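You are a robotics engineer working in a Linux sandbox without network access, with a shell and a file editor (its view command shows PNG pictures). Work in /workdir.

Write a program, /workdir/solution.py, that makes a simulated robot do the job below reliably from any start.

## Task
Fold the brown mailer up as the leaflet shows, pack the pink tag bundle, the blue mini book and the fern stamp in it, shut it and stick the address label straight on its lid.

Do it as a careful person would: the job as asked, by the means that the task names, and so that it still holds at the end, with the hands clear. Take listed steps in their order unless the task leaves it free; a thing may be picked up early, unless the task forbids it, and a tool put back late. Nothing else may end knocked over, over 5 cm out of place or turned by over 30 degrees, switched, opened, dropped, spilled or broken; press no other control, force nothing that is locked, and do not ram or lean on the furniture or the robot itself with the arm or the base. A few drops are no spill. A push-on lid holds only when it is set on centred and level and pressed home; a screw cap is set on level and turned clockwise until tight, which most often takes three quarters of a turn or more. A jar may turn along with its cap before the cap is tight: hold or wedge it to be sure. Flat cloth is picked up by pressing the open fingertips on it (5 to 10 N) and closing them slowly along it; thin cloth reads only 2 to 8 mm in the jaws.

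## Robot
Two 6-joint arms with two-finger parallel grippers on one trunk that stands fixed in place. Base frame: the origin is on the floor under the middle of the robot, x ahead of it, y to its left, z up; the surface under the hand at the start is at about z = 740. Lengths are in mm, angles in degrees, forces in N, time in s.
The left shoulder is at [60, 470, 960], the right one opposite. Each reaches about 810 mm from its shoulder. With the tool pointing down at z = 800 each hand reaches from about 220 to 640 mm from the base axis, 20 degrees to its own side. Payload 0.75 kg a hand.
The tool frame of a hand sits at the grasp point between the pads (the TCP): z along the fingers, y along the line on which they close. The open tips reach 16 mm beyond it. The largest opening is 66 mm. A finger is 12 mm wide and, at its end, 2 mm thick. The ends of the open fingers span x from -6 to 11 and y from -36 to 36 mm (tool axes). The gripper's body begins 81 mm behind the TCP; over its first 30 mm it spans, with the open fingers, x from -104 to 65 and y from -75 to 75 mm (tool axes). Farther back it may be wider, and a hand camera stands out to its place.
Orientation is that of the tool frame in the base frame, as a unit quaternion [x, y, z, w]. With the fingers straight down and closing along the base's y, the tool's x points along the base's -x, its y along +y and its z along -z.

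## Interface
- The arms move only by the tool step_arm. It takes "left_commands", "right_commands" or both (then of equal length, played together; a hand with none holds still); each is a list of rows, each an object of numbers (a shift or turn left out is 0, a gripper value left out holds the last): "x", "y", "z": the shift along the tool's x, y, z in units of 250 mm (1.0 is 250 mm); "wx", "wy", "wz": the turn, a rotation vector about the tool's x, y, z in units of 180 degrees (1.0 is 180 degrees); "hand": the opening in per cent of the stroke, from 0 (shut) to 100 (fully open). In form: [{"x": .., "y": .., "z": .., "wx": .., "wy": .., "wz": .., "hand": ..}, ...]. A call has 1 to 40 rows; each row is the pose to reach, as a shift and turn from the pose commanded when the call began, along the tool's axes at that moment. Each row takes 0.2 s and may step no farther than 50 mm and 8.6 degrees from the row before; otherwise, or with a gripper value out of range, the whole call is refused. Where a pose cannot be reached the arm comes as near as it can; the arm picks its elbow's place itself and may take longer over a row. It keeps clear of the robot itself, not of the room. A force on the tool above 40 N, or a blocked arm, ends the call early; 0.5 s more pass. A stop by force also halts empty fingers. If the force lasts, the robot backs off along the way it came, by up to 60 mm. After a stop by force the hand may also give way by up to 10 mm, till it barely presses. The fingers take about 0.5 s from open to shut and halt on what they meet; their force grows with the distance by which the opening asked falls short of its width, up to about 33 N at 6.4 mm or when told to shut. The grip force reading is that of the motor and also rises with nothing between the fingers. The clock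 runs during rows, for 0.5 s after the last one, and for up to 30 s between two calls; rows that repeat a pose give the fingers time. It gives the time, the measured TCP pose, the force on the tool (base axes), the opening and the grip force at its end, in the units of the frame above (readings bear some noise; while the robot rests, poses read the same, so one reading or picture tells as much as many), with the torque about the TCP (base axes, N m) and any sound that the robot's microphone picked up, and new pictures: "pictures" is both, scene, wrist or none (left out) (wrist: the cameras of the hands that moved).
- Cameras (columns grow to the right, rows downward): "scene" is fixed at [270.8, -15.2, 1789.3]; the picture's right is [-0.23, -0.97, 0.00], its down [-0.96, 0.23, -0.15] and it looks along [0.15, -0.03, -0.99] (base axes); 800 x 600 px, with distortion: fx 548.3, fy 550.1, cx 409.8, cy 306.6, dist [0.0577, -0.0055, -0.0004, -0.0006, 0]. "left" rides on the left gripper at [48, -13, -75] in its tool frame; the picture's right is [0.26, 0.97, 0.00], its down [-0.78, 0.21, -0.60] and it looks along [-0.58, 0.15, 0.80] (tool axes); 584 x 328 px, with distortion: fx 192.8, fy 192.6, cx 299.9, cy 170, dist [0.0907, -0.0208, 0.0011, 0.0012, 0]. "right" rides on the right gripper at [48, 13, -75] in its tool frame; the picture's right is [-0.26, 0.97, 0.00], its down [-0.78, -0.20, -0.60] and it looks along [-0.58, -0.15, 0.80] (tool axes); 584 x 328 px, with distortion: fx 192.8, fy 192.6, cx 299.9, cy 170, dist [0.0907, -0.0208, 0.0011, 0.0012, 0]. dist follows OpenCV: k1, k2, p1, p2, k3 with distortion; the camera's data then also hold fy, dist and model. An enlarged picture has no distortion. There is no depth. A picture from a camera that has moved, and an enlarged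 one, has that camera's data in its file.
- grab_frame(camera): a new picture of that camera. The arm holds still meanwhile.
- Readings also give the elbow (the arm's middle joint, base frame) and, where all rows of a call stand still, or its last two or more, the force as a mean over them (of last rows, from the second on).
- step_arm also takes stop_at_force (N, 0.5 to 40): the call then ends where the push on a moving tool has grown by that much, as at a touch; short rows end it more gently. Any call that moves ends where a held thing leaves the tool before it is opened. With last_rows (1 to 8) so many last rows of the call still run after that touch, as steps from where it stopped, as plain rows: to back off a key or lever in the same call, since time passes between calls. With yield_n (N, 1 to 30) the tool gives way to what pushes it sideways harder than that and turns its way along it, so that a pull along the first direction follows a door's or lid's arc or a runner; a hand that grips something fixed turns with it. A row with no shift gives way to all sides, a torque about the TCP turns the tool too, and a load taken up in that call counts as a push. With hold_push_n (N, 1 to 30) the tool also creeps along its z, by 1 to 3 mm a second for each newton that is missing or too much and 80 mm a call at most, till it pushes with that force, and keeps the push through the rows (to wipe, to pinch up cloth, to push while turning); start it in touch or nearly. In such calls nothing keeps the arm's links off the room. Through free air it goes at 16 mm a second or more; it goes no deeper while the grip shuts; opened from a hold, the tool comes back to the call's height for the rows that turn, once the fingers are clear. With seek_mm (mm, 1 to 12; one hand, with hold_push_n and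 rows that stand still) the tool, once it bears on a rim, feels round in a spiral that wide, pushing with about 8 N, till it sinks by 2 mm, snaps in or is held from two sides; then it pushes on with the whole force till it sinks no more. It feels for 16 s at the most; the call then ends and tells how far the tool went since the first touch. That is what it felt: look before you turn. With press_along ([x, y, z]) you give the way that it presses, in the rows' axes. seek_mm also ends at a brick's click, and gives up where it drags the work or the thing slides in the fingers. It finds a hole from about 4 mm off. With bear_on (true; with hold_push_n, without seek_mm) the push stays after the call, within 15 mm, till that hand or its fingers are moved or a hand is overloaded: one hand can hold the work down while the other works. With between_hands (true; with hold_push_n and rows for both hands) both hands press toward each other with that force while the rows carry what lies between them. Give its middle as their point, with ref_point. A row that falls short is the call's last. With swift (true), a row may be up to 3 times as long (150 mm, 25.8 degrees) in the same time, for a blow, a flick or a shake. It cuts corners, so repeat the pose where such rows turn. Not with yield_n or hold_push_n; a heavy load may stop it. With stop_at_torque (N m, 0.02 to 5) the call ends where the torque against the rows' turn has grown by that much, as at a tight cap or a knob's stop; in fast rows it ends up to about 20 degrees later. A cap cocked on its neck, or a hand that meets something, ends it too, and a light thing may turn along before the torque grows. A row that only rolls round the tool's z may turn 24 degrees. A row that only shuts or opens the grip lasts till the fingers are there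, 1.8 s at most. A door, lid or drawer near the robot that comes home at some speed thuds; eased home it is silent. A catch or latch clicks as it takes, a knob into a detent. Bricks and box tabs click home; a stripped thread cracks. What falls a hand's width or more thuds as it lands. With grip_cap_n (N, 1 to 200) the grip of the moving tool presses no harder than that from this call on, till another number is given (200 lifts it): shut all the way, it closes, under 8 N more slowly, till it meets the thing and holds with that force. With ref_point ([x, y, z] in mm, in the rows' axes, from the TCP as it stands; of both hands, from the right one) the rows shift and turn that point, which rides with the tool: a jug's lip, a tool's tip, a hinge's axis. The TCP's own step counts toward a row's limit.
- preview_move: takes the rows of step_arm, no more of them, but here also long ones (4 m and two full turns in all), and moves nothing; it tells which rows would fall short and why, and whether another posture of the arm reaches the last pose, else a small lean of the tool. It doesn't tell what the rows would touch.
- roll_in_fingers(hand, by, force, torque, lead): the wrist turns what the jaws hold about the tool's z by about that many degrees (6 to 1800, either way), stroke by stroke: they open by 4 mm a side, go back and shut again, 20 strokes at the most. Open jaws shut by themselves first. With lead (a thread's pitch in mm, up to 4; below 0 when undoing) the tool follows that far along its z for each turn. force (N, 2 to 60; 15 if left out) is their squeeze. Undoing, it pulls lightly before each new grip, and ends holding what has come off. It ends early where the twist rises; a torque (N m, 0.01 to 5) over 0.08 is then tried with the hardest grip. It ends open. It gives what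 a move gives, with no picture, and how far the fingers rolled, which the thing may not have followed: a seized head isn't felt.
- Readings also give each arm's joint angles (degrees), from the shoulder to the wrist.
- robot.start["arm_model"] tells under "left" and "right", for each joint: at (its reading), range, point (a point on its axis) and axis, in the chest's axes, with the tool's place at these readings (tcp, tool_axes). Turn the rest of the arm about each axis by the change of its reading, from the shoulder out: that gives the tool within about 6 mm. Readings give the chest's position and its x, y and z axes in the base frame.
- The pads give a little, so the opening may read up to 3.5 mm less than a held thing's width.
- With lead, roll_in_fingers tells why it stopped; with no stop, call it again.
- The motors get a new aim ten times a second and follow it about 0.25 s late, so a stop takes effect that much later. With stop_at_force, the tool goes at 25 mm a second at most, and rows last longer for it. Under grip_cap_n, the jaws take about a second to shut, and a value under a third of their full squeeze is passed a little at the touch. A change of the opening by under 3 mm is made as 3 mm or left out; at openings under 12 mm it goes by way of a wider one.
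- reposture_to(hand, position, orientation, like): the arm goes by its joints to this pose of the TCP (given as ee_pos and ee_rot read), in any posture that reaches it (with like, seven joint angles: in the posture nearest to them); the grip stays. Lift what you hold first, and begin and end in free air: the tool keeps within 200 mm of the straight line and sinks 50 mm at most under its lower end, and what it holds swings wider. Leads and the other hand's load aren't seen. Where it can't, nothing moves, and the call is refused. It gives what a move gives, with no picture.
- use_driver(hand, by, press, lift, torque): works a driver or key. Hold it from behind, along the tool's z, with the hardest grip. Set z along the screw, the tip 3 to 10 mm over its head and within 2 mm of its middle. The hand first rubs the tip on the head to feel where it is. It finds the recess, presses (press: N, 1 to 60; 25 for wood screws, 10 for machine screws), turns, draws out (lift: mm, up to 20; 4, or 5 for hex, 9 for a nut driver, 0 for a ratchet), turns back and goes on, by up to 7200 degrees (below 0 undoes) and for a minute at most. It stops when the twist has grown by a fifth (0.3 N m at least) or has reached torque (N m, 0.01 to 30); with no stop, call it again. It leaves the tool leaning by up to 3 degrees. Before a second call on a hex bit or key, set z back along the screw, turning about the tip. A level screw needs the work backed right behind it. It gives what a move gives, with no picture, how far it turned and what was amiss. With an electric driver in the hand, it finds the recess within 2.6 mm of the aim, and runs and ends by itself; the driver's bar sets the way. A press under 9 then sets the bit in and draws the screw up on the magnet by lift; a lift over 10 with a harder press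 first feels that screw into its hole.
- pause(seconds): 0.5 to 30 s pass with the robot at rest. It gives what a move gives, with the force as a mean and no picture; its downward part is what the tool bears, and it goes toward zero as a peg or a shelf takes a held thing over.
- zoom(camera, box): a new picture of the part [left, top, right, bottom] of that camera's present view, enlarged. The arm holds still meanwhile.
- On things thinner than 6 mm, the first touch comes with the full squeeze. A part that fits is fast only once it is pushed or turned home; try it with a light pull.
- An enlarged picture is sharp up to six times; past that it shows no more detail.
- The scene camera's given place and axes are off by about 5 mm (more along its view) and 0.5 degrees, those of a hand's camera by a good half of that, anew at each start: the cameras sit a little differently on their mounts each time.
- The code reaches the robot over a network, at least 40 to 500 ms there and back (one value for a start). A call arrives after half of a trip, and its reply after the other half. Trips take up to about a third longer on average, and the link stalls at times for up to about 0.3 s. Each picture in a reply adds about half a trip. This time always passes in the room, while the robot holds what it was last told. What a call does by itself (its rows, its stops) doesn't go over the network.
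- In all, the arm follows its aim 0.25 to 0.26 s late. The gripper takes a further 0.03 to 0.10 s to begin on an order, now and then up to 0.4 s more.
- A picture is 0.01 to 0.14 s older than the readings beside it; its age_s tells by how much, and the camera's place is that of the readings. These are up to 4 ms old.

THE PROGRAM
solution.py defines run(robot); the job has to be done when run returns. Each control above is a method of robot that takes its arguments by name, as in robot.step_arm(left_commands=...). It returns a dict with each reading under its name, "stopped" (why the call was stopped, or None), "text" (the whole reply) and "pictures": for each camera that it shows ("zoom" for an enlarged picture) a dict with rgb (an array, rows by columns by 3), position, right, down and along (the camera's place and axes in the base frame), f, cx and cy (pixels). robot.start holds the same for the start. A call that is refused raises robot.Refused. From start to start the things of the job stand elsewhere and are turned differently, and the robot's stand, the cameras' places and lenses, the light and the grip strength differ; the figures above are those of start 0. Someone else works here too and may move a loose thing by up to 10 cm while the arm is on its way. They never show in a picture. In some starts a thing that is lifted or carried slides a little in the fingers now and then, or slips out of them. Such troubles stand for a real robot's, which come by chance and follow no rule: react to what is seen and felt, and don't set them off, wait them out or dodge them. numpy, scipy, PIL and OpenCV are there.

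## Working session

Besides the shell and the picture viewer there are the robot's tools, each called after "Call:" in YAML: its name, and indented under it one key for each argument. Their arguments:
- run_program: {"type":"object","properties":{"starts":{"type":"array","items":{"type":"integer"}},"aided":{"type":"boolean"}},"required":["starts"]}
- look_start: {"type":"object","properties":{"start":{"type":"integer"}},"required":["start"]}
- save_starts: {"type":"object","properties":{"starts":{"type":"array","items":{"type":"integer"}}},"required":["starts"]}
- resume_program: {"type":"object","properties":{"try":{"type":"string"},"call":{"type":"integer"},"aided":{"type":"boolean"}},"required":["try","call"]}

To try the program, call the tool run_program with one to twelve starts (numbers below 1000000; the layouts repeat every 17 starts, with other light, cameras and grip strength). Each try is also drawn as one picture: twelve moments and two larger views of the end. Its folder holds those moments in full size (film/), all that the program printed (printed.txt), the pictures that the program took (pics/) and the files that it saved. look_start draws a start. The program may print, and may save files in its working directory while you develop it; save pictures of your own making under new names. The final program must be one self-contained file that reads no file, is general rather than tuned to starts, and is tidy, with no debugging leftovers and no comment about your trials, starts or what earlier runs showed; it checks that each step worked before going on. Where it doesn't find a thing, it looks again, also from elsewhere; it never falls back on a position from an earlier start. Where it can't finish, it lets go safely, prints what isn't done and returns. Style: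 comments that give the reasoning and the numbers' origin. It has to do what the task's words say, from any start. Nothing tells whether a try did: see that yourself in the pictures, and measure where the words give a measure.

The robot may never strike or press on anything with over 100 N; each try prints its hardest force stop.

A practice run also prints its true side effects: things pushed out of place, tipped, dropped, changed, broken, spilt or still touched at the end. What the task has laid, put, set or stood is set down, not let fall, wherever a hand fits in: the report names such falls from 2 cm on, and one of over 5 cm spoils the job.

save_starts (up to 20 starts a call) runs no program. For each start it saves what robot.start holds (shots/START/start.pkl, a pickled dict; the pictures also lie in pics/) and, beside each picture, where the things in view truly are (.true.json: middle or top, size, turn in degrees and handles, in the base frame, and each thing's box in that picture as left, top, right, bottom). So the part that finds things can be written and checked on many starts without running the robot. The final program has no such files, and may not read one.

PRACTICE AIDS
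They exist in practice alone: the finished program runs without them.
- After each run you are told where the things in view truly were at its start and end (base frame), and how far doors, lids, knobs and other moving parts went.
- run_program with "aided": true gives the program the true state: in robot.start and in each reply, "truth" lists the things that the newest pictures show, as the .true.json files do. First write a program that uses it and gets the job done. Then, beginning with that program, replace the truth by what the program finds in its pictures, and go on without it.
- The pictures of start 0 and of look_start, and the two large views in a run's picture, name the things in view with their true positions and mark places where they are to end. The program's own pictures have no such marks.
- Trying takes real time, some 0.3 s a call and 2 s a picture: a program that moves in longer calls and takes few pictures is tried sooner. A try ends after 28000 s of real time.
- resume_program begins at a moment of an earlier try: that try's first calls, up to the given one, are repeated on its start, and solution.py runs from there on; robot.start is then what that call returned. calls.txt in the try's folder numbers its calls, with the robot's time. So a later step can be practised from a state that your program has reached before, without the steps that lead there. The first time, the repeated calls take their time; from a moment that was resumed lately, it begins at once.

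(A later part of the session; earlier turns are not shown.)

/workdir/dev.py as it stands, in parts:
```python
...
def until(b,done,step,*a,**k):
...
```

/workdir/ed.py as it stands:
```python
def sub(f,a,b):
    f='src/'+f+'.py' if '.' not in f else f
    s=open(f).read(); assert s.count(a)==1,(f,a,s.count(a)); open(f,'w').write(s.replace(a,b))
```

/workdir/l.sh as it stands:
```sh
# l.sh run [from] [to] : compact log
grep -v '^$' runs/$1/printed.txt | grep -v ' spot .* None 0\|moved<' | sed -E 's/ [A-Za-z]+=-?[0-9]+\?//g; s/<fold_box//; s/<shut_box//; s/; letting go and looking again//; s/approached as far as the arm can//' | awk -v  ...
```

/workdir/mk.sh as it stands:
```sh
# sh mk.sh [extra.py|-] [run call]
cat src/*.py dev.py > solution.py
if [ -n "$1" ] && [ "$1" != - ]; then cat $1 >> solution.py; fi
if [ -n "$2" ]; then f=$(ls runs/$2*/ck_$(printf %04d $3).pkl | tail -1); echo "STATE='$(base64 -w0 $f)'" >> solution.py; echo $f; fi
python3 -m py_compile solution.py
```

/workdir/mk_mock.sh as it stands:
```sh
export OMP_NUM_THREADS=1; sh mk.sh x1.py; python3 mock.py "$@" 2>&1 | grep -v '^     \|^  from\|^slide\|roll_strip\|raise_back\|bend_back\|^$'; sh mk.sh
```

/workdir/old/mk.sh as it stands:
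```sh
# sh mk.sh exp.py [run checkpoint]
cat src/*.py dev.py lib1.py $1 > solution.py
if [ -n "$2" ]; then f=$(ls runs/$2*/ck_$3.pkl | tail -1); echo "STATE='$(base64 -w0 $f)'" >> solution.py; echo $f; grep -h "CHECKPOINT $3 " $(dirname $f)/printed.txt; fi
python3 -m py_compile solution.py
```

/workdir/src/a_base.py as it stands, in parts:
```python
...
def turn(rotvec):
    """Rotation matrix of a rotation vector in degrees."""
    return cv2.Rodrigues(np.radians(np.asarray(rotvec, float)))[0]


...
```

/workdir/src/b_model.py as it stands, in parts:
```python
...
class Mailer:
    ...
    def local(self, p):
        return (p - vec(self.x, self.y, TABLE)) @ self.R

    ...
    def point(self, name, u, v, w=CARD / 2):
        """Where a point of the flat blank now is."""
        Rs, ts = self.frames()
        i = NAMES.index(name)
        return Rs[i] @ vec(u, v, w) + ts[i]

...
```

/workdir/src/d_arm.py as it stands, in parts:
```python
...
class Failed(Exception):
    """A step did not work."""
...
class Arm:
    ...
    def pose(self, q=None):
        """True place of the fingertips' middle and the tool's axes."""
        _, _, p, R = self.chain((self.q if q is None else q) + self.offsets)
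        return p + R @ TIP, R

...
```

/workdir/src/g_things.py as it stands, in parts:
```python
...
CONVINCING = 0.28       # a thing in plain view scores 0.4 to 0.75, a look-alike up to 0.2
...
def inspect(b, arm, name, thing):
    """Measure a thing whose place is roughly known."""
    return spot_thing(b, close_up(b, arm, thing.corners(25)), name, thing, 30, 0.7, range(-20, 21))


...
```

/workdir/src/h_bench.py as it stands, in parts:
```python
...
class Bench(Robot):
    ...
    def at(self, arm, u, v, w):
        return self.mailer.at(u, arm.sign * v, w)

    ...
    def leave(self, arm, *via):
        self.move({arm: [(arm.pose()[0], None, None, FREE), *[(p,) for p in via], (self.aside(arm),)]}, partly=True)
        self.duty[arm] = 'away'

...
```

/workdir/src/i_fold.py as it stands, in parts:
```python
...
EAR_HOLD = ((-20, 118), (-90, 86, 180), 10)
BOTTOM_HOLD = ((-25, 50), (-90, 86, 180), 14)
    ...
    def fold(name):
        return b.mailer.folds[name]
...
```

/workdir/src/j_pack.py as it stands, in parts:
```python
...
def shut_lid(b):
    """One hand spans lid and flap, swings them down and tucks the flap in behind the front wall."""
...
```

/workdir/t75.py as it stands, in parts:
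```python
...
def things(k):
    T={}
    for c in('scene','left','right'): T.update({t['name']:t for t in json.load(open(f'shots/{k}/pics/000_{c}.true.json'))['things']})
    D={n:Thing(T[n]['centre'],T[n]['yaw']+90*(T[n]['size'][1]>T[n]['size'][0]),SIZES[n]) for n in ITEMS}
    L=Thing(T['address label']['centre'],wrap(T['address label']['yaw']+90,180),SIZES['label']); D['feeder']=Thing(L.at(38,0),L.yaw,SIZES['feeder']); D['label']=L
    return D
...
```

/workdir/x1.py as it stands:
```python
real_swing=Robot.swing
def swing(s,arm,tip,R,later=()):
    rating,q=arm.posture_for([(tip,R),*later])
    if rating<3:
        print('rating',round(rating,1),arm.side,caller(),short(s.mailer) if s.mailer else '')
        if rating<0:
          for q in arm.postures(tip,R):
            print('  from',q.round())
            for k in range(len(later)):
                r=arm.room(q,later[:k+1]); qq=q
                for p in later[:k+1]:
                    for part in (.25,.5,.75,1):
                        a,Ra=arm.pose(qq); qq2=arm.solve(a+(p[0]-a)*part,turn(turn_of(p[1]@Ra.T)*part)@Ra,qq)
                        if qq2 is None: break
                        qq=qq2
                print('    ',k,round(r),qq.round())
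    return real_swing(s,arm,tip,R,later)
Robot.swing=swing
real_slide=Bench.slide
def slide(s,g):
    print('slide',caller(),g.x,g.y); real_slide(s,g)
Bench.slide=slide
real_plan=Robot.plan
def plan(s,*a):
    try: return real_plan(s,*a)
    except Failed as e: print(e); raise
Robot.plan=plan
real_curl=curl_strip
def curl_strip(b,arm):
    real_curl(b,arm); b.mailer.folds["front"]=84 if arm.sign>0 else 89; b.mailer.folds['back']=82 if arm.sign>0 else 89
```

```bash
cd /workdir && cat src/c_view.py src/f_survey.py src/g_things.py src/g_track.py; cat ed.py
```

```text
# ---------------------------------------------------------------- pictures
class View:
    """A picture with its camera."""

    def __init__(self, picture):
        self.rgb = picture['rgb']
        self.eye = np.array(picture['position'], float)
        R = np.column_stack([picture['right'], picture['down'], picture['along']]).astype(float)
        self.R = Rot.from_matrix(R).as_matrix()
        self.f = vec(picture['f'], picture.get('fy', picture['f']))
        self.c = vec(picture['cx'], picture['cy'])
        dist = picture.get('dist')
        self.dist = np.zeros(5) if dist is None else np.array(dist, float)

    def moved(self, R, shift, about):
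        """The same picture with its camera turned about a point and shifted."""
        other = object.__new__(View)
        other.__dict__.update(self.__dict__)
        other.R, other.eye = R @ self.R, about + R @ (self.eye - about) + shift
        return other

    def pixel(self, points):
        p = (np.asarray(points, float) - self.eye) @ self.R
        depth = np.maximum(p[..., 2], 1.0)
        # Far outside the picture the lens polynomial would fold points back into it.
        x, y = np.clip(p[..., 0] / depth, -2.2, 2.2), np.clip(p[..., 1] / depth, -2.2, 2.2)
        k1, k2, p1, p2, k3 = self.dist
        r2 = np.minimum(x * x + y * y, 3.2)
        g = 1 + r2 * (k1 + r2 * (k2 + r2 * k3))
        return self.c + self.f * np.stack([x * g + 2 * p1 * x * y + p2 * (r2 + 2 * x * x),
                                           y * g + 2 * p2 * x * y + p1 * (r2 + 2 * y * y)], -1)

    def rays(self, pixels):
        ideal = ((np.asarray(pixels, float) - self.c) / self.f).reshape(-1, 1, 2)
        xy = cv2.undistortPoints(ideal, np.eye(3), self.dist).reshape(-1, 2)
        return np.column_stack([xy, np.ones(len(xy))]) @ self.R.T

    def on_level(self, pixels, z):
        rays = self.rays(pixels)
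        return self.eye + rays * ((z - self.eye[2]) / rays[:, 2])[:, None]

    def inside(self, pixels, margin=2):
        h, w = self.rgb.shape[:2]
        return ((pixels[..., 0] > margin) & (pixels[..., 0] < w - 1 - margin)
                & (pixels[..., 1] > margin) & (pixels[..., 1] < h - 1 - margin))

    def sample(self, pixels, image=None):
        """Colours at a table (rows, columns, 2) of pixels; black outside the picture."""
        return cv2.remap(self.rgb if image is None else image, pixels.astype(np.float32), None,
                         cv2.INTER_LINEAR)

    def plan(self, xs, ys, z):
        """The picture laid on the level z: one row for each of xs, one column for each of ys."""
        grid = np.stack([*np.meshgrid(xs, ys, indexing='ij'), np.full((len(xs), len(ys)), z)], -1)
        return self.sample(self.pixel(grid))


def tints(rgb):
    """Log brightness, log red over green and log green over blue: shade changes only the first."""
    log = np.log(rgb.astype(np.float32) + 6)
    return np.stack([log.mean(-1), log[..., 0] - log[..., 1], log[..., 1] - log[..., 2]], -1)


# ---------------------------------------------------------------- first look
def park(b, *arms):
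    """Hands out to the sides, clear of the table and of the scene camera's view."""
    for arm in arms:
        b.swing(arm, vec(250, arm.sign * 520, 1080), pointing(0, 90))
        b.duty[arm] = 'away'


def shoot(b, arm=None):
    camera = arm.side if arm else 'scene'
    return Shot(b.link.grab_frame(camera=camera)['pictures'][camera], arm)


def close_up(b, arm, points):
    """An enlarged picture of these points; the robot widens the frame to the picture's shape."""
    view = b.cameras[arm].view(b.scene_error, arm and arm.q)
    size = vec(*view.rgb.shape[1::-1])
    pixels = np.clip(view.pixel(points), 0, size)
    # Past six times there is no more detail.
    span = size * np.clip(((np.ptp(pixels, axis=0) + 24) / size).max(), 1 / 6, 1)
    corner = np.clip((pixels.min(0) + pixels.max(0) - span) / 2, 0, size - span)
    box = [int(x) for x in (*corner, *(corner + span))]
    return Shot(b.link.zoom(camera=arm.side if arm else 'scene', box=box)['pictures']['zoom'], arm)


def sight_blank(b):
    """The flat blank in the scene camera's picture: the picture, the rough place and the edges."""
    shot = shoot(b)
    mailer = find_blank(shot)
    if mailer:
        shot = close_up(b, None, mailer.outline())
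        edges = trace_blank(shot, shot.given, mailer)
        if edges:
            return shot, mailer, edges
    raise Failed('the flat mailer is not in sight')


def measure_robot(b):
    """Use the flat blank as a target to measure the errors of arms and cameras."""
    park(b, *b.arms)
    shot, mailer, edges = sight_blank(b)
    traced = [(shot, edges)]
    for arm in b.arms:
        s = arm.sign
        # Postures like those of the work: from the side, the front and the back, rolled both ways.
        for x, y, heading, tilt, roll in ((310, 200, -60, 88, 0), (310, 170, -90, 60, 80), (270, 40, -10, 70, 80),
                                          (270, 60, 0, 75, 0), (320, -30, -60, 75, -70), (340, 130, -90, 55, -90),
                                          (440, 130, -130, 70, -60), (430, 120, -140, 75, 10), (370, 120, -90, 70, 0),
                                          (320, 290, -78, 16, 180)):
            b.swing(arm, vec(x, s * y, 880 if tilt > 20 else 975), pointing(s * heading, tilt, s * roll))
            b.wait(0.5)
            shot = shoot(b, arm)
            edges = trace_blank(shot, shot.view(None), mailer)
            if edges:
                traced.append((shot, edges))
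        park(b, arm)
    # The blank has to have lain still meanwhile, and each hand has to have seen it from most places.
    if sight_blank(b)[1].apart(mailer) > 12 or min(sum(s.arm is arm for s, _ in traced) for arm in b.arms) < 6:
        raise Failed('the mailer was not seen lying still')
    mailer, scene_error, spread = calibrate(traced, mailer, b.arms)
    if spread > 1:
        raise Failed('the pictures of the mailer do not agree')
    b.mailer, b.scene_error = mailer, scene_error


def survey(b):
    b.until(lambda: b.mailer, lambda: measure_robot(b), 3)
    for name in (*ITEMS, 'label'):
        find(b, name)


# ---------------------------------------------------------------- finding the other things
CONVINCING = 0.28       # a thing in plain view scores 0.4 to 0.75, a look-alike up to 0.2


def marking(tint, name, cell):
    """What sets a thing off, as a value for each cell; the size of that mark; and what has to lie round it."""
    light, red, green = np.moveaxis(tint, -1, 0)
    if name == 'fern stamp':
        # Its wood is like the table's. The black fern lies within 44 by 20 mm, with bare wood all round.
        bare = light > cv2.dilate(light, np.ones((int(10 / cell) | 1,) * 2)) - 0.4
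        return -3 * light, (44, 20), bare & is_card(tint)
    value = {'pink tag bundle': np.clip((red - green - 0.2) / 0.15, 0, 1),
             'blue mini book': np.clip((-red / 2 - green - 0.15) / 0.15, 0, 1),
             'label': light - red - 1.3 * green}[name]
    return value, SIZES[name][:2], np.ones_like(light)


def four_sides(ends, flanks, length, width):
    """For a rectangle about each cell, the values at the middles of its two ends and its two flanks."""
    return np.array([np.roll(layer, way * round(size / 2), axis)
                     for axis, (layer, size) in enumerate(((ends, length), (flanks, width))) for way in (1, -1)])


def recognise(shot, view, name, origin, R, reach, cell, yaws):
    """Search a plane, given by a point and its axes, for a thing's mark within its outline.

    Gives the best score, from 0 to 1, the place in the plane and the turn.
    """
    count = int((reach + 65) / cell)
    span = cell * np.arange(-count, count + 1)
    tint = view.sample(view.pixel(origin + span[:, None, None] * R[:, 0] + span[:, None] * R[:, 1]), balanced(shot.tint))
    value, mark, ground = marking(tint, name, cell)
    plan = np.dstack([value, ground, tint[..., 0], tint[..., 2]])
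    length, width, rim, long, wide = (int(x / cell) | 1 for x in (*mark, 6, *SIZES[name][:2]))
    near = np.hypot(span[:, None], span) < reach
    best = (-np.inf,)
    for yaw in yaws:
        turned = cv2.warpAffine(plan, cv2.getRotationMatrix2D((count, count), -float(yaw), 1), plan.shape[:2])
        around = four_sides(cv2.blur(turned[..., :2], (width, rim)), cv2.blur(turned[..., :2], (rim, length)),
                            length + rim, width + rim)
        contrast = np.maximum(0, cv2.blur(turned[..., 0], (width, length)) - around[..., 0].max(0))
        steps = four_sides(*[np.abs(cv2.blur(np.gradient(turned[..., 2:], axis=axis), size)).sum(-1)
                             for axis, size in enumerate(((wide, 1), (1, long)))], *np.divide(SIZES[name][:2], cell))
        score = contrast / (contrast + 0.2) * (steps / (steps + 0.03 * cell)).mean(0) * around[..., 1].prod(0) ** 2 * near
        row, col = np.unravel_index(score.argmax(), score.shape)
        if score[row, col] > best[0]:
            best = score[row, col], turn(Z * yaw) @ vec(span[row], span[col], 0), yaw
    return best


def spot_thing(b, shot, name, guess, reach, cell, yaws):
    """The thing within reach of a guess at its place, with its top at the same height; None if it is not there."""
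    score, shift, yaw = recognise(shot, shot.view(b.scene_error), name, guess.at(0, 0, guess.size[2] / 2),
                                  turn(Z * guess.yaw), reach, cell, yaws)
    return Thing(guess.at(*shift), guess.yaw + yaw, guess.size) if score > CONVINCING else None


def inspect(b, arm, name, thing):
    """Measure a thing whose place is roughly known."""
    return spot_thing(b, close_up(b, arm, thing.corners(25)), name, thing, 30, 0.7, range(-20, 21))


def find(b, name):
    """Search the side of the table where a thing belongs: with the scene camera, then with the hand's from above."""
    arm, height = (b.left, SIZES[name][2] / 2) if name in ITEMS else (b.right, SIZES['feeder'][2])
    area = Thing((430, arm.sign * 270, TABLE + height), 0, SIZES[name])

    def search(shot):
        return spot_thing(b, shot, name, area, 340, 1.5, range(-90, 90, 3))
    park(b, arm)
    thing = search(close_up(b, None, area.centre + 300 * np.array([X, Y, -X, -Y])))
    for x, y in ((330, 340), (460, 340), (330, 120)):
        if not thing:
            b.swing(arm, vec(x, arm.sign * y, TABLE + 300), pointing(0, 80, 180))
            thing = search(shoot(b, arm))
    if not thing:
        raise Failed('the %s is not in sight' % name)
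    b.things[name] = thing
    if name == 'label':
        b.things['feeder'] = Thing(thing.at(38, 0, -height / 2), thing.yaw, SIZES['feeder'])
    return thing


# ---------------------------------------------------------------- following the mailer as it is folded
PIECES = np.arange(1, len(RIM_PANEL), 3)        # one rim point for each 12 mm of edge
OWNER = RIM_PANEL[PIECES]


def carried_by(name):
    """Which pieces move when this crease is folded."""
    family = {name}
    for child, (parent, *_) in PANELS.items():
        family |= {child} if parent in family else set()
    return np.isin(OWNER, [NAMES.index(member) for member in family])


class Edges:
    """The pieces of a mailer's edges: their points on both faces, their direction, and a point just inside."""

    def __init__(self, mailer):
        self.frames = Rs, ts = mailer.frames()
        R, cut = Rs[OWNER], RIM_CUT[PIECES]
        middle = np.einsum('nij,nj->ni', R, RIM_POINT[PIECES]) + ts[OWNER]
        normal = np.einsum('nij,nj->ni', R, RIM_NORMAL[PIECES])
        fold = np.clip(list(mailer.folds.values()), -110, 110)[OWNER] * ~cut
        # The card is 2.7 mm thick, and a crease is a mitred corner that shows from about 25 degrees on.
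        corner = 1.35 * (R[:, :, 2] - np.tan(np.radians(fold) / 2)[:, None] * normal)
        self.lines, self.shows = np.stack([middle + corner, middle - corner]), cut | (np.abs(fold) > 25)
        self.middle, self.along, self.inside = middle, np.cross(R[:, :, 2], normal), middle - 4 * normal


class Sight:
    """A picture made ready for comparing with the model."""

    def __init__(self, shot, view, near):
        self.view, self.gain = view, view.f[0] / np.linalg.norm(near - view.eye)       # pixels for each mm
        self.step = max(0.5, 0.45 * self.gain)
        tint = balanced(cv2.GaussianBlur(shot.tint, (0, 0), 0.8 * self.step))
        # Card grows more saturated in the shade; the black hands take on some of its colour, but less.
        card = (tint[..., 1] > 0.04) & (tint[..., 1] + tint[..., 2] > 0.3 + 0.4 * np.maximum(0, 3.9 - tint[..., 0]))
        mat = (tint[..., 1] < -0.1) & (tint[..., 2] > 0.08)
        self.tint = np.dstack([tint[..., 0], 1.5 * tint[..., 1], card.astype(np.float32)])
        self.kind = card.astype(np.float32) - mat
        size = int(3 * self.gain) | 1
        self.bare = cv2.erode(mat.astype(np.float32), np.ones((size, size)))

    def match(self, edges, reach, wanted=True):
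        """Search up to reach mm across each visible piece for an edge in the picture.

        Gives the pieces, their scores (from -1 on the bare mat to 1 on a sharp edge), their weights,
        the pixels found and the directions of search.
        """
        view = self.view
        pieces = np.flatnonzero(edges.shows & wanted & view.inside(view.pixel(edges.middle), 4))
        free = ~covered(edges.frames, view.eye, edges.lines[:, pieces].reshape(-1, 3)).reshape(2, -1)
        pieces, free = pieces[free.any(0)], free[:, free.any(0)]
        if not len(pieces):
            return pieces, np.zeros(0), np.zeros(0), np.zeros((0, 2)), np.zeros((0, 2))
        middle, ahead, inside, *lines = view.pixel(np.stack(
            [edges.middle, edges.middle + edges.along, edges.inside, *edges.lines])[:, pieces])
        along = ahead - middle
        length = np.linalg.norm(along, axis=1) + 1e-9
        across = along[:, ::-1] * (1, -1) / length[:, None]
        count = int(reach * self.gain / self.step) + 1
        # Averaging over 9 mm along the edge evens out the corrugation.
        s, t = self.step * np.arange(-count - 8, count + 9), np.linspace(-3.6, 3.6, 5)
        grid = middle[:, None, None] + t[:, None, None] * along[:, None, None] + s[:, None] * across[:, None, None]
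        profile = view.sample(grid.reshape(-1, len(s), 2), self.tint).reshape(-1, 5, len(s), 3).mean(1)
        contrast = np.linalg.norm(profile[:, 3:-1, :2] - profile[:, 1:-3, :2], axis=2)
        strength = np.log1p(contrast / 0.03) * np.minimum(1, 2 * (profile[:, 4:, 2] + profile[:, :-4, 2]))
        shifts = np.clip(np.sum((np.array(lines) - middle) * across, 2) / self.step, -6, 6)
        columns = shifts[..., None] + np.arange(6, 2 * count + 7)
        rows = np.broadcast_to(np.arange(len(pieces))[:, None], columns.shape)
        each = view.sample(np.stack([columns, rows], -1).reshape(-1, 2 * count + 1, 2), strength).reshape(columns.shape)
        both = (each * free[..., None]).sum(0) / free.sum(0)[:, None]
        offset = np.arange(-count, count + 1)
        near = 1 - 0.35 * (offset / count) ** 2
        best = (both * near).argmax(1)
        peak = np.exp(3 * both) * (np.abs(offset - offset[best, None]) < 3)
        pixels = middle + across * (self.step * (peak @ offset) / peak.sum(1))[:, None]
        score = (np.minimum(both, 1.8) * near).max(1) / 0.9 - 1
        bare = view.sample(inside[None], self.bare)[0] > 0.5
        # What is neither card nor mat is a hand or a packed thing in the way, and tells nothing.
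        told = bare | (view.sample(inside[None], self.kind)[0] != 0)
        return pieces, np.where(bare, -1, np.maximum(score, -0.5)), told * np.minimum(1, length / self.gain), pixels, across


def agreement(sights, mailer, reach, wanted=True):
    """For each piece, the sum of its weighted scores in all pictures, and the sum of the weights."""
    edges, total = Edges(mailer), np.zeros((2, len(PIECES)))
    for sight in sights:
        pieces, score, weight, _, _ = sight.match(edges, reach, wanted)
        total[:, pieces] += score * weight, weight
    return total


def locate(sights, mailer, reach):
    """Shift and turn the mailer to where its silhouette best parts card from mat."""
    edges, centre = Edges(mailer), mailer.at(0, 0, 0)
    steps = np.arange(-reach, reach + 1, 5.0)
    shifts = np.stack([*np.meshgrid(steps, steps), np.zeros((len(steps),) * 2)], -1).reshape(-1, 1, 3)
    yaws = 2.0 * np.arange(-(reach // 6), reach // 6 + 1)
    score = -0.03 * (np.linalg.norm(shifts[:, 0], axis=1) + 2 * np.abs(yaws)[:, None])
    for sight in sights:
        eye = sight.view.eye
        aside = np.cross(edges.middle - eye, edges.along)
        aside *= 4 / np.linalg.norm(aside, axis=1)[:, None]
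        left, right = (covered(edges.frames, eye, edges.middle + side * aside, np.inf) for side in (1, -1))
        aside *= np.where(left, 1, -1)[:, None]
        probes = np.stack([edges.middle + aside, edges.middle - aside])[:, left != right] - centre
        for i, yaw in enumerate(yaws):
            within, beyond = (sight.view.sample(sight.view.pixel(p @ turn(Z * yaw).T + centre + shifts), sight.kind)
                              for p in probes)
            score[i] += np.sum(np.minimum(within, 0) + np.maximum(within, 0) * np.maximum(-beyond, 0), 1)
    i, j = np.unravel_index(score.argmax(), score.shape)
    return Mailer(*(centre + shifts[j, 0])[:2], mailer.yaw + yaws[i], mailer.folds)


def scan(sights, mailer, name, doubt):
    """Try all angles of one crease, in steps that move its farthest edge by 4 mm.

    A far angle has to be better than the present one by as many pieces as doubt says.
    """
    moving, now, edges = carried_by(name), mailer.folds[name], Edges(mailer)
    step = 4 / np.linalg.norm(Edges(mailer.copy({name: now + 1})).middle - edges.middle, axis=1).max()
    others = [sight.match(edges, 2, ~moving)[3:] for sight in sights]

    def score(angle):
        edges, total = Edges(mailer.copy({name: angle})), -doubt * min(1, abs(angle - now) / 20)
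        if angle != now and edges.middle[moving, 2].min() < TABLE - 2:
            return -np.inf
        for sight, (taken, normals) in zip(sights, others):
            _, scores, weights, pixels, across = sight.match(edges, 2.5, moving)
            # A line in the picture that another panel accounts for is little evidence.
            gap = (pixels[:, None] - taken) / sight.gain
            shared = ((np.abs(np.sum(gap * normals, 2)) < 2.5) & (np.linalg.norm(gap, axis=2) < 8)
                      & (np.abs(across @ normals.T) > 0.9)).any(1)
            total += np.where(shared, np.minimum(scores, 0.3), scores) @ weights
        return total
    return mailer.copy({name: max([now, *np.arange(now + step, 125, step), *np.arange(now - step, -45, -step)], key=score)})


def adjust(sights, mailer, free, reaches):
    """Fit the place and the free creases to the edges near the model's; each camera may be off by half a mm."""
    def changed(x):
        folds = {name: mailer.folds[name] + change for name, change in zip(free, x[3:])}
        return Mailer(mailer.x + x[0], mailer.y + x[1], mailer.yaw + x[2], {**mailer.folds, **folds})
    x = np.zeros(3 + len(free) + 2 * len(sights))
    sigma = np.r_[5, 5, 3, [3.0] * len(free), np.repeat([0.1 * sight.gain for sight in sights], 2)]
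    for reach in reaches:
        edges, found = Edges(changed(x)), []
        for sight in sights:
            pieces, score, weight, pixels, across = sight.match(edges, reach)
            good = (score > 0) & (weight > 0.3)
            found.append((sight, pieces[good], pixels[good], across[good]))

        def residuals(x):
            middle = Edges(changed(x)).middle
            return np.concatenate([np.sum((sight.view.pixel(middle[pieces]) + off - pixels) * across, 1) / sight.gain
                                   for (sight, pieces, pixels, across), off in zip(found, x[3 + len(free):].reshape(-1, 2))])
        x, _ = refine(residuals, x, sigma, reach / 3, 2)
    return changed(x)


def follow(sights, mailer, free, loose, reach):
    """The mailer as the pictures show it, and the share of its edges that they confirm."""
    mailer = adjust(sights, locate(sights, mailer, reach), free, (4,))
    for _ in range(3):
        before = mailer
        for name in free:
            score, weight = agreement(sights, mailer, 2, OWNER == NAMES.index(name)).sum(1)
            # With fewer than three pictures a hand is at the mailer, and may be what hides a missing panel.
            missing = score < 0.6 * weight - 0.5 and len(sights) == 3
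            # The top of a side wall is too narrow to show its own angle.
            if (name in loose or missing) and not name.startswith('top'):
                mailer = scan(sights, mailer, name, 2 if name in loose else 6)
        mailer = adjust(sights, mailer, free, (4, 2.5, 1.5))
        if all(abs(mailer.folds[name] - before.folds[name]) < 8 for name in free):
            break
    score, weight = agreement(sights, mailer, 1.5).sum(1)
    return mailer, score / (weight + 10)


def track(b, mailer, loose):
    """Find the mailer near where it is thought to be, else anywhere that someone may have pushed it."""
    # Once a side wall has clicked home, it and the ears within it cannot move.
    free = [name for name in NAMES[1:] if name.startswith('wing') or name[-2:] not in [named('', arm) for arm in b.locked]]
    results = []
    for reach, margin in ((25, 15), (125, 110)):
        frame = np.vstack([mailer.outline() + margin * way for way in (X, Y, -X, -Y)])
        sights = [Sight(shot, shot.view(b.scene_error), mailer.at(0, 0, 50)) for shot in b.shots(frame)]
        results.append(follow(sights, mailer, free, loose, reach))
        # A right fit has 0.7 to 0.95 of its edges confirmed.
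        if results[-1][1] > 0.62:
            break
    mailer, quality = max(results, key=lambda result: result[1])
    if quality < 0.4:
        raise Failed('the mailer is not in sight')
    return mailer
def sub(f,a,b):
    f='src/'+f+'.py' if '.' not in f else f
    s=open(f).read(); assert s.count(a)==1,(f,a,s.count(a)); open(f,'w').write(s.replace(a,b))
```

```bash
cd /workdir && for s in 13 15 16; do echo == $s; sh l.sh 063_start$s 660 9999 170 | sed -E 's/ (F|B)e[LR]=[0-9-]+//g; s/ [oti][LR]=[0-9-]+//g' | tail -32; done
```

```text
== 13
676 spot pink tag bundle l 0.68 (array([477., 330., 748.]), -91) ('err', array([ 1., -0.,  0.]), 0)
  685 grip 49.7 miss [ 2.2 -0.3  1.9]
688 1180s pack: F=89 B=89 @363,-19,0.1 | err 0.3 -0.7 -0.2 {'front ear L': -5, 'back ear L': -4} q 0.84
703 spot blue mini book l 0.73 (array([546., 354., 748.]), -86) ('err', array([-0., -1.,  0.]), 0)
  710 grip 53.6 miss [ 1.  -0.9  0.4]
713 1219s pack: F=89 B=89 @363,-19,0.1 | err 0.3 -1.0 -0.1 {'front ear L': -5, 'back ear L': -4} q 0.87
728 spot fern stamp l 0.45 (array([378., 284., 748.]), -12) ('err', array([ 7., -3.,  0.]), 1)
  737 grip 39.6 miss [ 2.8 -0.4  2.1]
  FAILED at 738 pack:1791>move:2209>move:534
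stopped in row 6 (left hand): the held thing left the tool; the commanded pose is now the measured one
746 1264s : F=91 B=89 @363,-19,0.1 | err 0.3 -0.7 -0.2 {'front ear L': -5} q 0.86
751 spot fern stamp l 0.22 None None
  FAILED at 751 pack:1777
the fern stamp has moved
759 1282s : F=91 B=89 @363,-19,0.1 | err 0.2 -0.6 -0.2 {'front ear L': -5} q 0.86
764 spot fern stamp l 0.22 None None
  FAILED at 764 pack:1777
the fern stamp has moved
772 1301s : F=91 B=89 @363,-19,0.1 | err 0.2 -0.6 -0.2 {'front ear L': -5} q 0.86
777 spot fern stamp l 0.23 None None
  FAILED at 777 pack:1777
the fern stamp has moved
785 1320s : F=91 B=89 @363,-19,0.1 | err 0.2 -0.7 -0.2 {'front ear L': -5} q 0.86
790 spot fern stamp l 0.23 None None
  FAILED at 790 pack:1777
the fern stamp has moved
798 1338s : F=91 B=89 @363,-19,0.1 | err 0.2 -0.6 -0.2 {'front ear L': -5} q 0.86
803 spot fern stamp l 0.22 None None
  FAILED at 803 pack:1777
the fern stamp has moved
811 1357s : F=91 B=89 @363,-19,0.1 | err 0.2 -0.6 -0.2 {'front ear L': -5} q 0.86
Stopped: the fern stamp has moved. Not done: packing the fern stamp, shutting the mailer, sticking the label on, smoothing the label.
== 15
668 1173s build_side: F=90 B=90 lid=-2 @363,-21,-0.4 | err -0.4 0.8 0.5  q 0.88
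673 spot pink tag bundle l 0.66 (array([493., 345., 748.]), 66) ('err', array([-0., -0.,  0.]), 0)
  678 grip 49.6 miss [-1.8  1.4 -2.8]
681 1192s pack: F=89 B=89 @363,-21,-0.4 | err -0.2 0.6 0.5  q 0.9
697 spot blue mini book l 0.72 (array([592., 373., 748.]), 81) ('err', array([-0.,  0.,  0.]), 0)
  702 grip 53.6 miss [2.4 0.7 3.8]
705 1231s pack: F=89 B=89 @363,-21,-0.4 | err -0.3 0.6 0.5  q 0.92
721 spot fern stamp l 0.59 (array([365., 383., 748.]), -33) ('err', array([ 0., -2.,  0.]), -2)
  728 grip 39.4 miss [-0.4 -0.5  0.6]
731 1272s pack: F=89 B=89 @363,-21,-0.4 | err 0.1 0.1 0.5  q 0.93
745 1292s shut_box: F=90 B=89 @363,-21,-0.4 | err 0.0 0.2 0.5  q 0.89
  751 grip 2.2 miss [1.3 0.1 0.3]
771 1331s fold_flap: F=89 B=89 @366,-22,-0.4 | err -0.2 0.9 -0.2  q 0.87
785 1363s fold_wing: F=89 B=90 @366,-22,-0.4 | err -0.2 1.0 0.0  q 0.87
  791 grip 2.2 miss [-0.9 -0.7  1. ]
811 1416s fold_wing: F=89 B=89 lid=-6 wL=100 @365,-22,-0.4 | err 0.4 0.5 -0.2 {'lid': 4} q 0.87
819 1427s shut_box: F=90 B=90 lid=-7 wL=100 wR=101 @364,-23,-0.4 | err -0.4 0.4 -0.3 {'lid': 6} q 0.89
836 1457s shut_lid: F=90 B=90 lid=61 flap=105 wL=100 wR=100 @375,-24,1.6 | err 1.3 -0.1 0.1  q 0.89
847 1475s shut_lid: F=91 B=92 lid=86 wR=100 @374,-25,1.6 | err 0.0 0.3 -0.1 {'lid': 4} q 0.86
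853 spot label r 0.76 (array([ 469., -333.,  815.]), -10) ('err', array([2., 1., 0.]), 0)
  860 grip 0.2 miss [-0.2  1.2 -1.1]
label style 0 tilt 46
864 1503s stick_label: F=91 B=92 lid=86 wL=100 @374,-25,1.6 | err 0.3 0.5 0.0 {'lid': 4, 'front': -2} q 0.88
870 label in hand (np.float32(0.5042682), array([19.5, -4.2,  0. ]), -2) (array([19.6, -2.3,  0. ]), np.float64(2.0)) width 0.2
Stopped: row 3 steps farther than a row can; nothing moved. Not done: smoothing the label.
  NOTE 890 left hand out of reach, : row 4 (row 4: joint 2 at its end (1 is at the shoulder); short by 17.0 mm and 0.0 degrees)
== 16
  663 grip 49.5 miss [-1.9 -0.7 -0. ]
666 1193s pack: F=89 B=89 wL=8 @364,-20,-0.1 | err 0.6 -0.3 0.1 {'back ear L': -4, 'front ear L': -5} q 0.86
681 spot blue mini book l 0.71 (array([535., 345., 748.]), 75) ('err', array([ 3., -2.,  0.]), -1)
  689 grip 53.7 miss [ 0.3  0.2 -0. ]
692 1232s pack: F=89 B=89 wL=8 @364,-20,-0.1 | err 0.6 -0.4 0.1 {'back ear L': -4, 'front ear L': -5} q 0.88
707 spot fern stamp l 0.59 (array([293., 291., 748.]), -36) ('err', array([ 4., -2.,  0.]), -1)
  716 grip 39.4 miss [-3.2  2.4 -1.9]
719 1275s pack: F=89 B=89 wL=8 @365,-20,-0.1 | err -0.3 -0.5 0.1 {'back ear L': -4, 'front ear L': -5} q 0.88
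732 1295s shut_box: F=90 B=90 lid=-2 wL=8 @365,-20,-0.1 | err -0.2 -0.3 0.0 {'front ear L': -5} q 0.84
  738 grip 2.2 miss [-0.6  1.2  0.2]
757 1333s fold_flap: F=89 B=89 @364,-19,-0.1 | err 0.1 -0.1 -0.2 {'front ear L': -5} q 0.81
771 1366s fold_wing: F=89 B=90 @364,-19,-0.1 | err 0.0 -0.6 -0.1 {'front ear L': -5} q 0.79
  777 grip 1.8 miss [-2.   4.  -3.6]
797 1420s fold_wing: F=90 B=89 lid=-5 wL=100 @363,-18,0.9 | err 0.1 -1.3 -0.7 {'back ear L': -4, 'front ear L': -
805 1430s shut_box: F=91 B=90 lid=-6 wL=100 wR=100 @362,-18,0.9 | err 0.5 -0.4 -0.8 {'front ear L': -5} q 0.82
820 1458s shut_lid: F=89 B=90 lid=62 flap=105 wL=100 wR=100 @362,-18,-0.1 | err 0.1 -0.7 0.1 {'back ear L': -4, 'front ear L':
831 1477s shut_lid: F=90 B=92 lid=87 wR=100 @358,-20,-2.1 | err 0.1 0.3 -0.3 {'front ear L': -5} q 0.83
839 spot label r 0.76 (array([ 382., -375.,  815.]), 26) ('err', array([-1., -1.,  0.]), 0)
  844 grip 0.2 miss [ 2.7 -2.1 -0.4]
label style 0 tilt 46
848 1503s stick_label: F=90 B=92 lid=86 wL=100 @358,-20,-2.1 | err -0.0 0.3 -0.4 {'back ear L': -4, 'front ear L': -5, '
851 label in hand (np.float32(0.5965446), array([19.6,  3.5,  0. ]), 0) (array([19.6,  3.5,  0. ]), np.float64(0.0)) width 0.2
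880 1556s smooth_label: F=90 B=92 lid=87 wR=100 @358,-20,-2.1 | err 0.0 -0.2 -0.3 {'front ear L': -5, 'lid': 5} q 0.83
The label lies 1 degrees off straight.
The mailer is folded, packed, shut and labelled.
```

```bash
cd /workdir && cat > e.py <<'EOF'
from ed import sub
sub('i_fold',"BOTTOM_HOLD = ((-25, 50), (-90, 86, 180), 14)","BOTTOM_HOLD = ((-25, 36), (-90, 74, 180), 14)")
sub('i_fold',"((-12, 50), BOTTOM_HOLD[1])","((-12, 50), EAR_HOLD[1])")
sub('i_fold',"""    straight = [(*pose, -1) for pose in (
        (200, 170, 85, 60), (200, 70, 82, 60), (165, 70, 80, 60), (125, 80, 76, 80), (101, 83, 74, 100),
""","""    # The push begins just above the wall's top: any higher, the inner panel alone would fold.
    _, v, w = np.abs(b.mailer.local(b.mailer.point(outer, 0, arm.sign * 179, 6)))
    straight = [(*pose, -1) for pose in (
        (v + 55, 170, 85, 60), (v + 55, w, 82, 60), (v + 8, w, 80, 60), (125, 80, 76, 80), (101, 83, 74, 100),
""")
sub('g_things','''def find(b, name):''','''def confirm(b, arm, name):
    """Measure a thing just before it is gripped. If it is not there, it has to be searched for anew.

    Where that search finds it in the same place again, it was only the hand's shadow that hid it.
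    """
    thing = b.things[name]
    seen = inspect(b, arm, name, thing)
    if not seen and not any(np.linalg.norm(thing.centre - place) < 8 for place in b.doubted):
        b.doubted.append(thing.centre)
        raise Failed('the %s has moved' % name)
    return seen or thing


def find(b, name):''')
sub('h_bench',"self.locked, self.packed, self.stuck = set(), [], False","self.locked, self.packed, self.doubted, self.stuck = set(), [], [], False")
sub('j_pack',"""    thing = inspect(b, arm, name, thing)
    if not thing:
        raise Failed('the %s has moved' % name)
""","""    thing = confirm(b, arm, name)
""")
sub('j_pack',"""    label = inspect(b, arm, 'label', label)
    if not label:
        raise Failed('the label has moved')
""","""    label = confirm(b, arm, 'label')
""")
sub('j_pack',"b.until(lambda: b.mailer.folds['lid'] > 86, lambda: shut_lid(b))","b.until(lambda: b.mailer.folds['back'] + b.mailer.folds['lid'] > 175, lambda: shut_lid(b))")
sub('j_pack',"    if score > CONVINCING:\n        return turn(-skew","    if score > CONVINCING and np.linalg.norm(shift) < 17:\n        return turn(-skew")
sub('j_pack',"""    label = inspect(b, None, 'label', meant) or inspect(b, arm, 'label', meant)
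    if not label:
        raise Failed('the label is not in its place on the lid')
    print('The label lies %.0f degrees off straight.' % abs(label.yaw - meant.yaw))
""","""    label = inspect(b, None, 'label', meant) or inspect(b, arm, 'label', meant)
""")
sub('j_pack',"spot = label.at(u, v, 1)","spot = (label or meant).at(u, v, 1)")
sub('j_pack',"""    b.leave(arm, arm.pose()[0] + 60 * Z)
""","""    b.leave(arm, arm.pose()[0] + 60 * Z)
    if not label:
        raise Failed('the label was not seen in its place on the lid')
    print('The label lies %.0f degrees off straight.' % abs(label.yaw - meant.yaw))
""")
EOF
PYTHONPATH=. python3 e.py && time sh mk_mock.sh 0 1 4 6 9 11 16
```

```text
MOCK call 201 move<move<fold_front_ear left limit [  66.   35.   89.   -5.   46. -171.]
MOCK call 228 move<move<fold_front_ear right limit [  62.   27.  104.   -5.   39. -172.]
MOCK call 643 move<move<peel_label right feeder 3
label style 14 tilt 46
654 label in hand (1, array([0., 0., 0.]), 0) (array([0., 0., 0.]), np.float64(14.0)) width 2.2
The label lies 0 degrees off straight.
The mailer is folded, packed, shut and labelled.
start 0 t 1333 calls 699
label style 0 tilt 46
655 label in hand (1, array([0., 0., 0.]), 0) (array([0., 0., 0.]), np.float64(0.0)) width 2.2
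The label lies 0 degrees off straight.
The mailer is folded, packed, shut and labelled.
start 1 t 1339 calls 700
label style 0 tilt 46
668 label in hand (1, array([0., 0., 0.]), 0) (array([0., 0., 0.]), np.float64(0.0)) width 2.2
The label lies 0 degrees off straight.
The mailer is folded, packed, shut and labelled.
start 4 t 1360 calls 713
MOCK call 214 move<move<fold_front_ear left limit [  58.   24.  109.   -5.   37. -171.]
MOCK call 241 move<move<fold_front_ear right limit [  65.   41.   77.   -4.   52. -172.]
label style 0 tilt 46
681 label in hand (1, array([0., 0., 0.]), 0) (array([0., 0., 0.]), np.float64(0.0)) width 2.2
The label lies 0 degrees off straight.
The mailer is folded, packed, shut and labelled.
start 6 t 1379 calls 726
MOCK call 228 move<move<fold_front_ear right limit [  59.   21.  115.   -5.   34. -171.]
label style 0 tilt 46
654 label in hand (1, array([0., 0., 0.]), 0) (array([0., 0., 0.]), np.float64(0.0)) width 2.2
The label lies 0 degrees off straight.
The mailer is folded, packed, shut and labelled.
start 9 t 1347 calls 699
MOCK call 241 move<move<fold_front_ear right limit [  66.   38.   82.   -4.   50. -173.]
MOCK call 656 move<move<peel_label right feeder 4
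label style 0 tilt 46
667 label in hand (1, array([0., 0., 0.]), 0) (array([0., 0., 0.]), np.float64(0.0)) width 2.2
The label lies 0 degrees off straight.
The mailer is folded, packed, shut and labelled.
start 11 t 1359 calls 712
MOCK: joint jump right [ -0.   6.   2.  28.   1. -30.]
label style 0 tilt 46
668 label in hand (1, array([0., 0., 0.]), 0) (array([0., 0., 0.]), np.float64(0.0)) width 2.2
The label lies 0 degrees off straight.
The mailer is folded, packed, shut and labelled.
start 16 t 1357 calls 713
real	1m57.772s
user	1m55.645s
sys	0m0.607s
```

Call:
run_program:
  starts: [34,35,36,37,38,39,40,43,44,45,46,48]
  aided: true

```text
start 34: the program ran to its end; ended at 1622 s after 927 calls; force stops 0; side effects: none; picture: runs/066_start34/film.png
truly, at the start (base frame, mm): brown mailer middle [313.0, -26.0, 741.0], turned -113.0 degrees; pink tag bundle middle [476.0, 286.0, 748.0], turned -85.0 degrees; brown mailer inside top [317.0, -27.0, 743.0], turned -113.0 degrees; blue mini book middle [567.0, 329.0, 748.0], turned -153.0 degrees; fern stamp middle [393.0, 274.0, 748.0], turned 42.0 degrees; address label middle [495.0, -375.0, 815.0], turned -71.0 degrees; brown mailer right outer wall middle [263.0, -146.0, 741.0], turned to 0.0 degrees (shut 90.0, open 0.0); brown mailer front wall middle [223.0, 12.0, 741.0], turned to 0.0 degrees (shut 90.0, open 0.0); brown mailer left front ear middle [270.0, 120.0, 741.0], turned to -0.0 degrees (shut 90.0, open 0.0); brown mailer right front ear middle [179.0, -97.0, 741.0], turned to -0.0 degrees (shut 90.0, open 0.0); brown mailer left wall top middle [379.0, 131.0, 741.0], turned to 0.0 degrees (shut 90.0, open 0.0); brown mailer left inner wall middle [394.0, 167.0,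 741.0], turned to 0.0 degrees (shut 90.0, open 0.0); brown mailer left outer wall middle [364.0, 94.0, 741.0], turned to 0.0 degrees (shut 90.0, open 0.0); brown mailer right wall top middle [248.0, -183.0, 741.0], turned to 0.0 degrees (shut 90.0, open 0.0); brown mailer back wall middle [404.0, -64.0, 741.0], turned to -0.0 degrees (shut 90.0, open 0.0); brown mailer right back ear middle [357.0, -172.0, 741.0], turned to 0.0 degrees (shut 90.0, open 0.0)
truly, at the end (base frame, mm): brown mailer middle [360.0, -19.0, 741.0], turned -91.0 degrees; brown mailer inside top [364.0, -19.0, 743.0], turned -91.0 degrees; blue mini book middle [366.0, -18.0, 767.0], turned 178.0 degrees; fern stamp middle [364.0, -16.0, 784.0], turned -1.0 degrees; address label middle [359.0, -40.0, 814.0], turned -92.0 degrees; brown mailer right wall top middle [357.0, -109.0, 815.0], turned to 82.3 degrees (shut 90.0, open 0.0); brown mailer left wall top middle [362.0, 71.0, 815.0], turned to 81.0 degrees (shut 90.0, open 0.0); brown mailer right outer wall middle [357.0, -113.0, 778.0], turned to 89.7 degrees (shut 90.0, open 0.0); brown mailer right front ear middle [323.0, -108.0, 777.0], turned to 89.6 degrees (shut 90.0, open 0.0); brown mailer left front ear middle [328.0, 72.0, 777.0], turned to 89.6 degrees (shut 90.0, open 0.0); label feeder middle [530.0, -362.0, 777.0], turned -71.0 degrees; brown mailer right inner wall middle [357.0, -106.0, 779.0], turned to 97.1 degrees (shut 90.0, open 0.0); brown mailer left outer wall middle [362.0, 74.0, 778.0], turned to 89.7 degrees (shut 90.0, open 0.0); brown mailer right lid wing middle [359.0, -96.0, 785.0], turned to 100.0 degrees (shut 90.0, open 0.0); brown mailer left inner wall middle [362.0, 67.0, 780.0], turned to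 98.4 degrees (shut 90.0, open 0.0); brown mailer right back ear middle [391.0, -110.0, 776.0], turned to 89.6 degrees (shut 90.0, open 0.0)
truly, parts that move: brown mailer right outer wall turns from 90 (shut) to 0 (open) degrees: 0 at the start, -6.3 to 90.4 on the way, 89.7 at the end; brown mailer front wall turns from 90 (shut) to 0 (open) degrees: 0 at the start, 0 to 150.9 on the way, 89.4 at the end; brown mailer left front ear turns from 90 (shut) to 0 (open) degrees: -0 at the start, -43.9 to 145.7 on the way, 89.6 at the end; brown mailer right front ear turns from 90 (shut) to 0 (open) degrees: -0 at the start, -43.9 to 145.5 on the way, 89.6 at the end; brown mailer left wall top turns from 90 (shut) to 0 (open) degrees: 0 at the start, -1.3 to 97.6 on the way, 81 at the end; brown mailer left inner wall turns from 90 (shut) to 0 (open) degrees: 0 at the start, 0 to 109.5 on the way, 98.4 at the end; brown mailer left outer wall turns from 90 (shut) to 0 (open) degrees: 0 at the start, 0 to 90.6 on the way, 89.7 at the end; brown mailer right wall top turns from 90 (shut) to 0 (open) degrees: 0 at the start, -1.2 to 98.2 on the way, 82.3 at the end

start 35: the program ran to its end; ended at 1753 s after 1006 calls; force stops 0; side effects: none; picture: runs/066_start35/film.png
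truly, at the start (base frame, mm): brown mailer middle [297.0, 7.0, 741.0], turned -95.0 degrees; pink tag bundle middle [409.0, 372.0, 748.0], turned -71.0 degrees; brown mailer inside top [301.0, 7.0, 743.0], turned -95.0 degrees; blue mini book middle [505.0, 379.0, 748.0], turned -99.0 degrees; fern stamp middle [319.0, 349.0, 748.0], turned -8.0 degrees; address label middle [422.0, -306.0, 815.0], turned -98.0 degrees; brown mailer right back ear middle [382.0, -119.0, 741.0], turned to 0.0 degrees (shut 90.0, open 0.0); brown mailer back wall middle [395.0, -2.0, 741.0], turned to -0.0 degrees (shut 90.0, open 0.0); brown mailer right outer wall middle [285.0, -122.0, 741.0], turned to 0.0 degrees (shut 90.0, open 0.0); brown mailer right wall top middle [281.0, -162.0, 741.0], turned to 0.0 degrees (shut 90.0, open 0.0); brown mailer right lid wing middle [480.0, -120.0, 741.0], turned to 0.0 degrees (shut 90.0, open 0.0); brown mailer right inner wall middle [277.0, -201.0, 741.0], turned to 0.0 degrees (shut 90.0, open 0.0); brown mailer lid middle [491.0, -12.0, 741.0], turned to -0.0 degrees (shut 90.0, open 0.0); brown mailer right front ear middle [190.0, -101.0, 741.0], turned to -0.0 degrees (shut 90.0, open 0.0); brown mailer left inner wall middle [317.0, 215.0, 741.0], turned to 0.0 degrees (shut 90.0, open 0.0); brown mailer front wall middle [200.0, 16.0, 741.0], turned to 0.0 degrees (shut 90.0, open 0.0)
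truly, at the end (base frame, mm): brown mailer middle [388.0, -7.0, 741.0], turned -85.0 degrees; pink tag bundle middle [389.0, -7.0, 751.0], turned -175.0 degrees; brown mailer inside top [392.0, -7.0, 743.0], turned -85.0 degrees; blue mini book middle [393.0, -5.0, 767.0], turned -174.0 degrees; fern stamp middle [398.0, -8.0, 784.0], turned -175.0 degrees; address label middle [391.0, -27.0, 814.0], turned -87.0 degrees; label feeder middle [459.0, -311.0, 777.0], turned -98.0 degrees; brown mailer left wall top middle [381.0, 82.0, 815.0], turned to 81.5 degrees (shut 90.0, open 0.0); brown mailer right wall top middle [396.0, -97.0, 815.0], turned to 81.1 degrees (shut 90.0, open 0.0); brown mailer right front ear middle [362.0, -100.0, 777.0], turned to 89.6 degrees (shut 90.0, open 0.0); brown mailer right outer wall middle [396.0, -101.0, 778.0], turned to 89.7 degrees (shut 90.0, open 0.0); brown mailer left front ear middle [347.0, 80.0, 777.0], turned to 89.6 degrees (shut 90.0, open 0.0); brown mailer left outer wall middle [381.0, 86.0, 778.0], turned to 89.7 degrees (shut 90.0, open 0.0); brown mailer right inner wall middle [395.0, -94.0, 780.0], turned to 98.3 degrees (shut 90.0, open 0.0); brown mailer left inner wall middle [381.0, 79.0, 780.0], turned to 97.8 degrees (shut 90.0, open 0.0); brown mailer right lid wing middle [396.0, -84.0, 785.0], turned to 99.8 degrees (shut 90.0, open 0.0)
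truly, parts that move: brown mailer right back ear turns from 90 (shut) to 0 (open) degrees: 0 at the start, -21.6 to 150.6 on the way, 89.6 at the end; brown mailer back wall turns from 90 (shut) to 0 (open) degrees: -0 at the start, -0 to 152.3 on the way, 90.7 at the end; brown mailer right outer wall turns from 90 (shut) to 0 (open) degrees: 0 at the start, -5.5 to 90.4 on the way, 89.7 at the end; brown mailer right wall top turns from 90 (shut) to 0 (open) degrees: 0 at the start, -0.7 to 98.3 on the way, 81.1 at the end; brown mailer right lid wing turns from 90 (shut) to 0 (open) degrees: 0 at the start, -0.1 to 172 on the way, 99.8 at the end; brown mailer right inner wall turns from 90 (shut) to 0 (open) degrees: 0 at the start, 0 to 106 on the way, 98.3 at the end; brown mailer lid turns from 90 (shut) to 0 (open) degrees: -0 at the start, -3.4 to 91.5 on the way, 91.5 at the end; brown mailer right front ear turns from 90 (shut) to 0 (open) degrees: -0 at the start, -51.4 to 142.8 on the way, 89.6 at the end

start 36: the program ran to its end; ended at 1706 s after 988 calls; force stops 0; side effects: none; picture: runs/066_start36/film.png
truly, at the start (base frame, mm): brown mailer middle [288.0, 17.0, 741.0], turned -87.0 degrees; pink tag bundle middle [434.0, 333.0, 748.0], turned -90.0 degrees; brown mailer inside top [292.0, 17.0, 743.0], turned -87.0 degrees; blue mini book middle [545.0, 329.0, 748.0], turned 68.0 degrees; fern stamp middle [336.0, 392.0, 748.0], turned -90.0 degrees; address label middle [378.0, -333.0, 815.0], turned -109.0 degrees; brown mailer right outer wall middle [295.0, -113.0, 741.0], turned to 0.0 degrees (shut 90.0, open 0.0); brown mailer front wall middle [191.0, 11.0, 741.0], turned to 0.0 degrees (shut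 90.0, open 0.0); brown mailer back wall middle [386.0, 22.0, 741.0], turned to -0.0 degrees (shut 90.0, open 0.0); brown mailer right front ear middle [198.0, -106.0, 741.0], turned to -0.0 degrees (shut 90.0, open 0.0); brown mailer right back ear middle [391.0, -96.0, 741.0], turned to 0.0 degrees (shut 90.0, open 0.0); brown mailer right wall top middle [297.0, -153.0, 741.0], turned to 0.0 degrees (shut 90.0, open 0.0); brown mailer left outer wall middle [281.0, 146.0, 741.0], turned to 0.0 degrees (shut 90.0, open 0.0); brown mailer left inner wall middle [277.0, 225.0, 741.0], turned to 0.0 degrees (shut 90.0, open 0.0); brown mailer left lid wing middle [477.0, 136.0, 741.0], turned to 0.0 degrees (shut 90.0, open 0.0); brown mailer right inner wall middle [299.0, -192.0, 741.0], turned to 0.0 degrees (shut 90.0, open 0.0)
truly, at the end (base frame, mm): brown mailer middle [384.0, -23.0, 741.0], turned -87.0 degrees; pink tag bundle middle [387.0, -21.0, 751.0], turned -177.0 degrees; brown mailer inside top [388.0, -23.0, 743.0], turned -87.0 degrees; blue mini book middle [385.0, -22.0, 767.0], turned 4.0 degrees; fern stamp middle [385.0, -23.0, 784.0], turned -176.0 degrees; address label middle [384.0, -46.0, 814.0], turned -88.0 degrees; label feeder middle [414.0, -345.0, 777.0], turned -109.0 degrees; brown mailer right wall top middle [388.0, -113.0, 815.0], turned to 81.1 degrees (shut 90.0, open 0.0); brown mailer left wall top middle [379.0, 67.0, 815.0], turned to 82.3 degrees (shut 90.0, open 0.0); brown mailer right front ear middle [354.0, -115.0, 777.0], turned to 89.6 degrees (shut 90.0, open 0.0); brown mailer right outer wall middle [388.0, -117.0, 778.0], turned to 89.7 degrees (shut 90.0, open 0.0); brown mailer left front ear middle [345.0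, 65.0, 777.0], turned to 89.6 degrees (shut 90.0, open 0.0); brown mailer right inner wall middle [388.0, -110.0, 780.0], turned to 98.2 degrees (shut 90.0, open 0.0); brown mailer left outer wall middle [379.0, 70.0, 778.0], turned to 89.7 degrees (shut 90.0, open 0.0); brown mailer right lid wing middle [389.0, -100.0, 785.0], turned to 100.6 degrees (shut 90.0, open 0.0); brown mailer left inner wall middle [379.0, 63.0, 779.0], turned to 97.1 degrees (shut 90.0, open 0.0)
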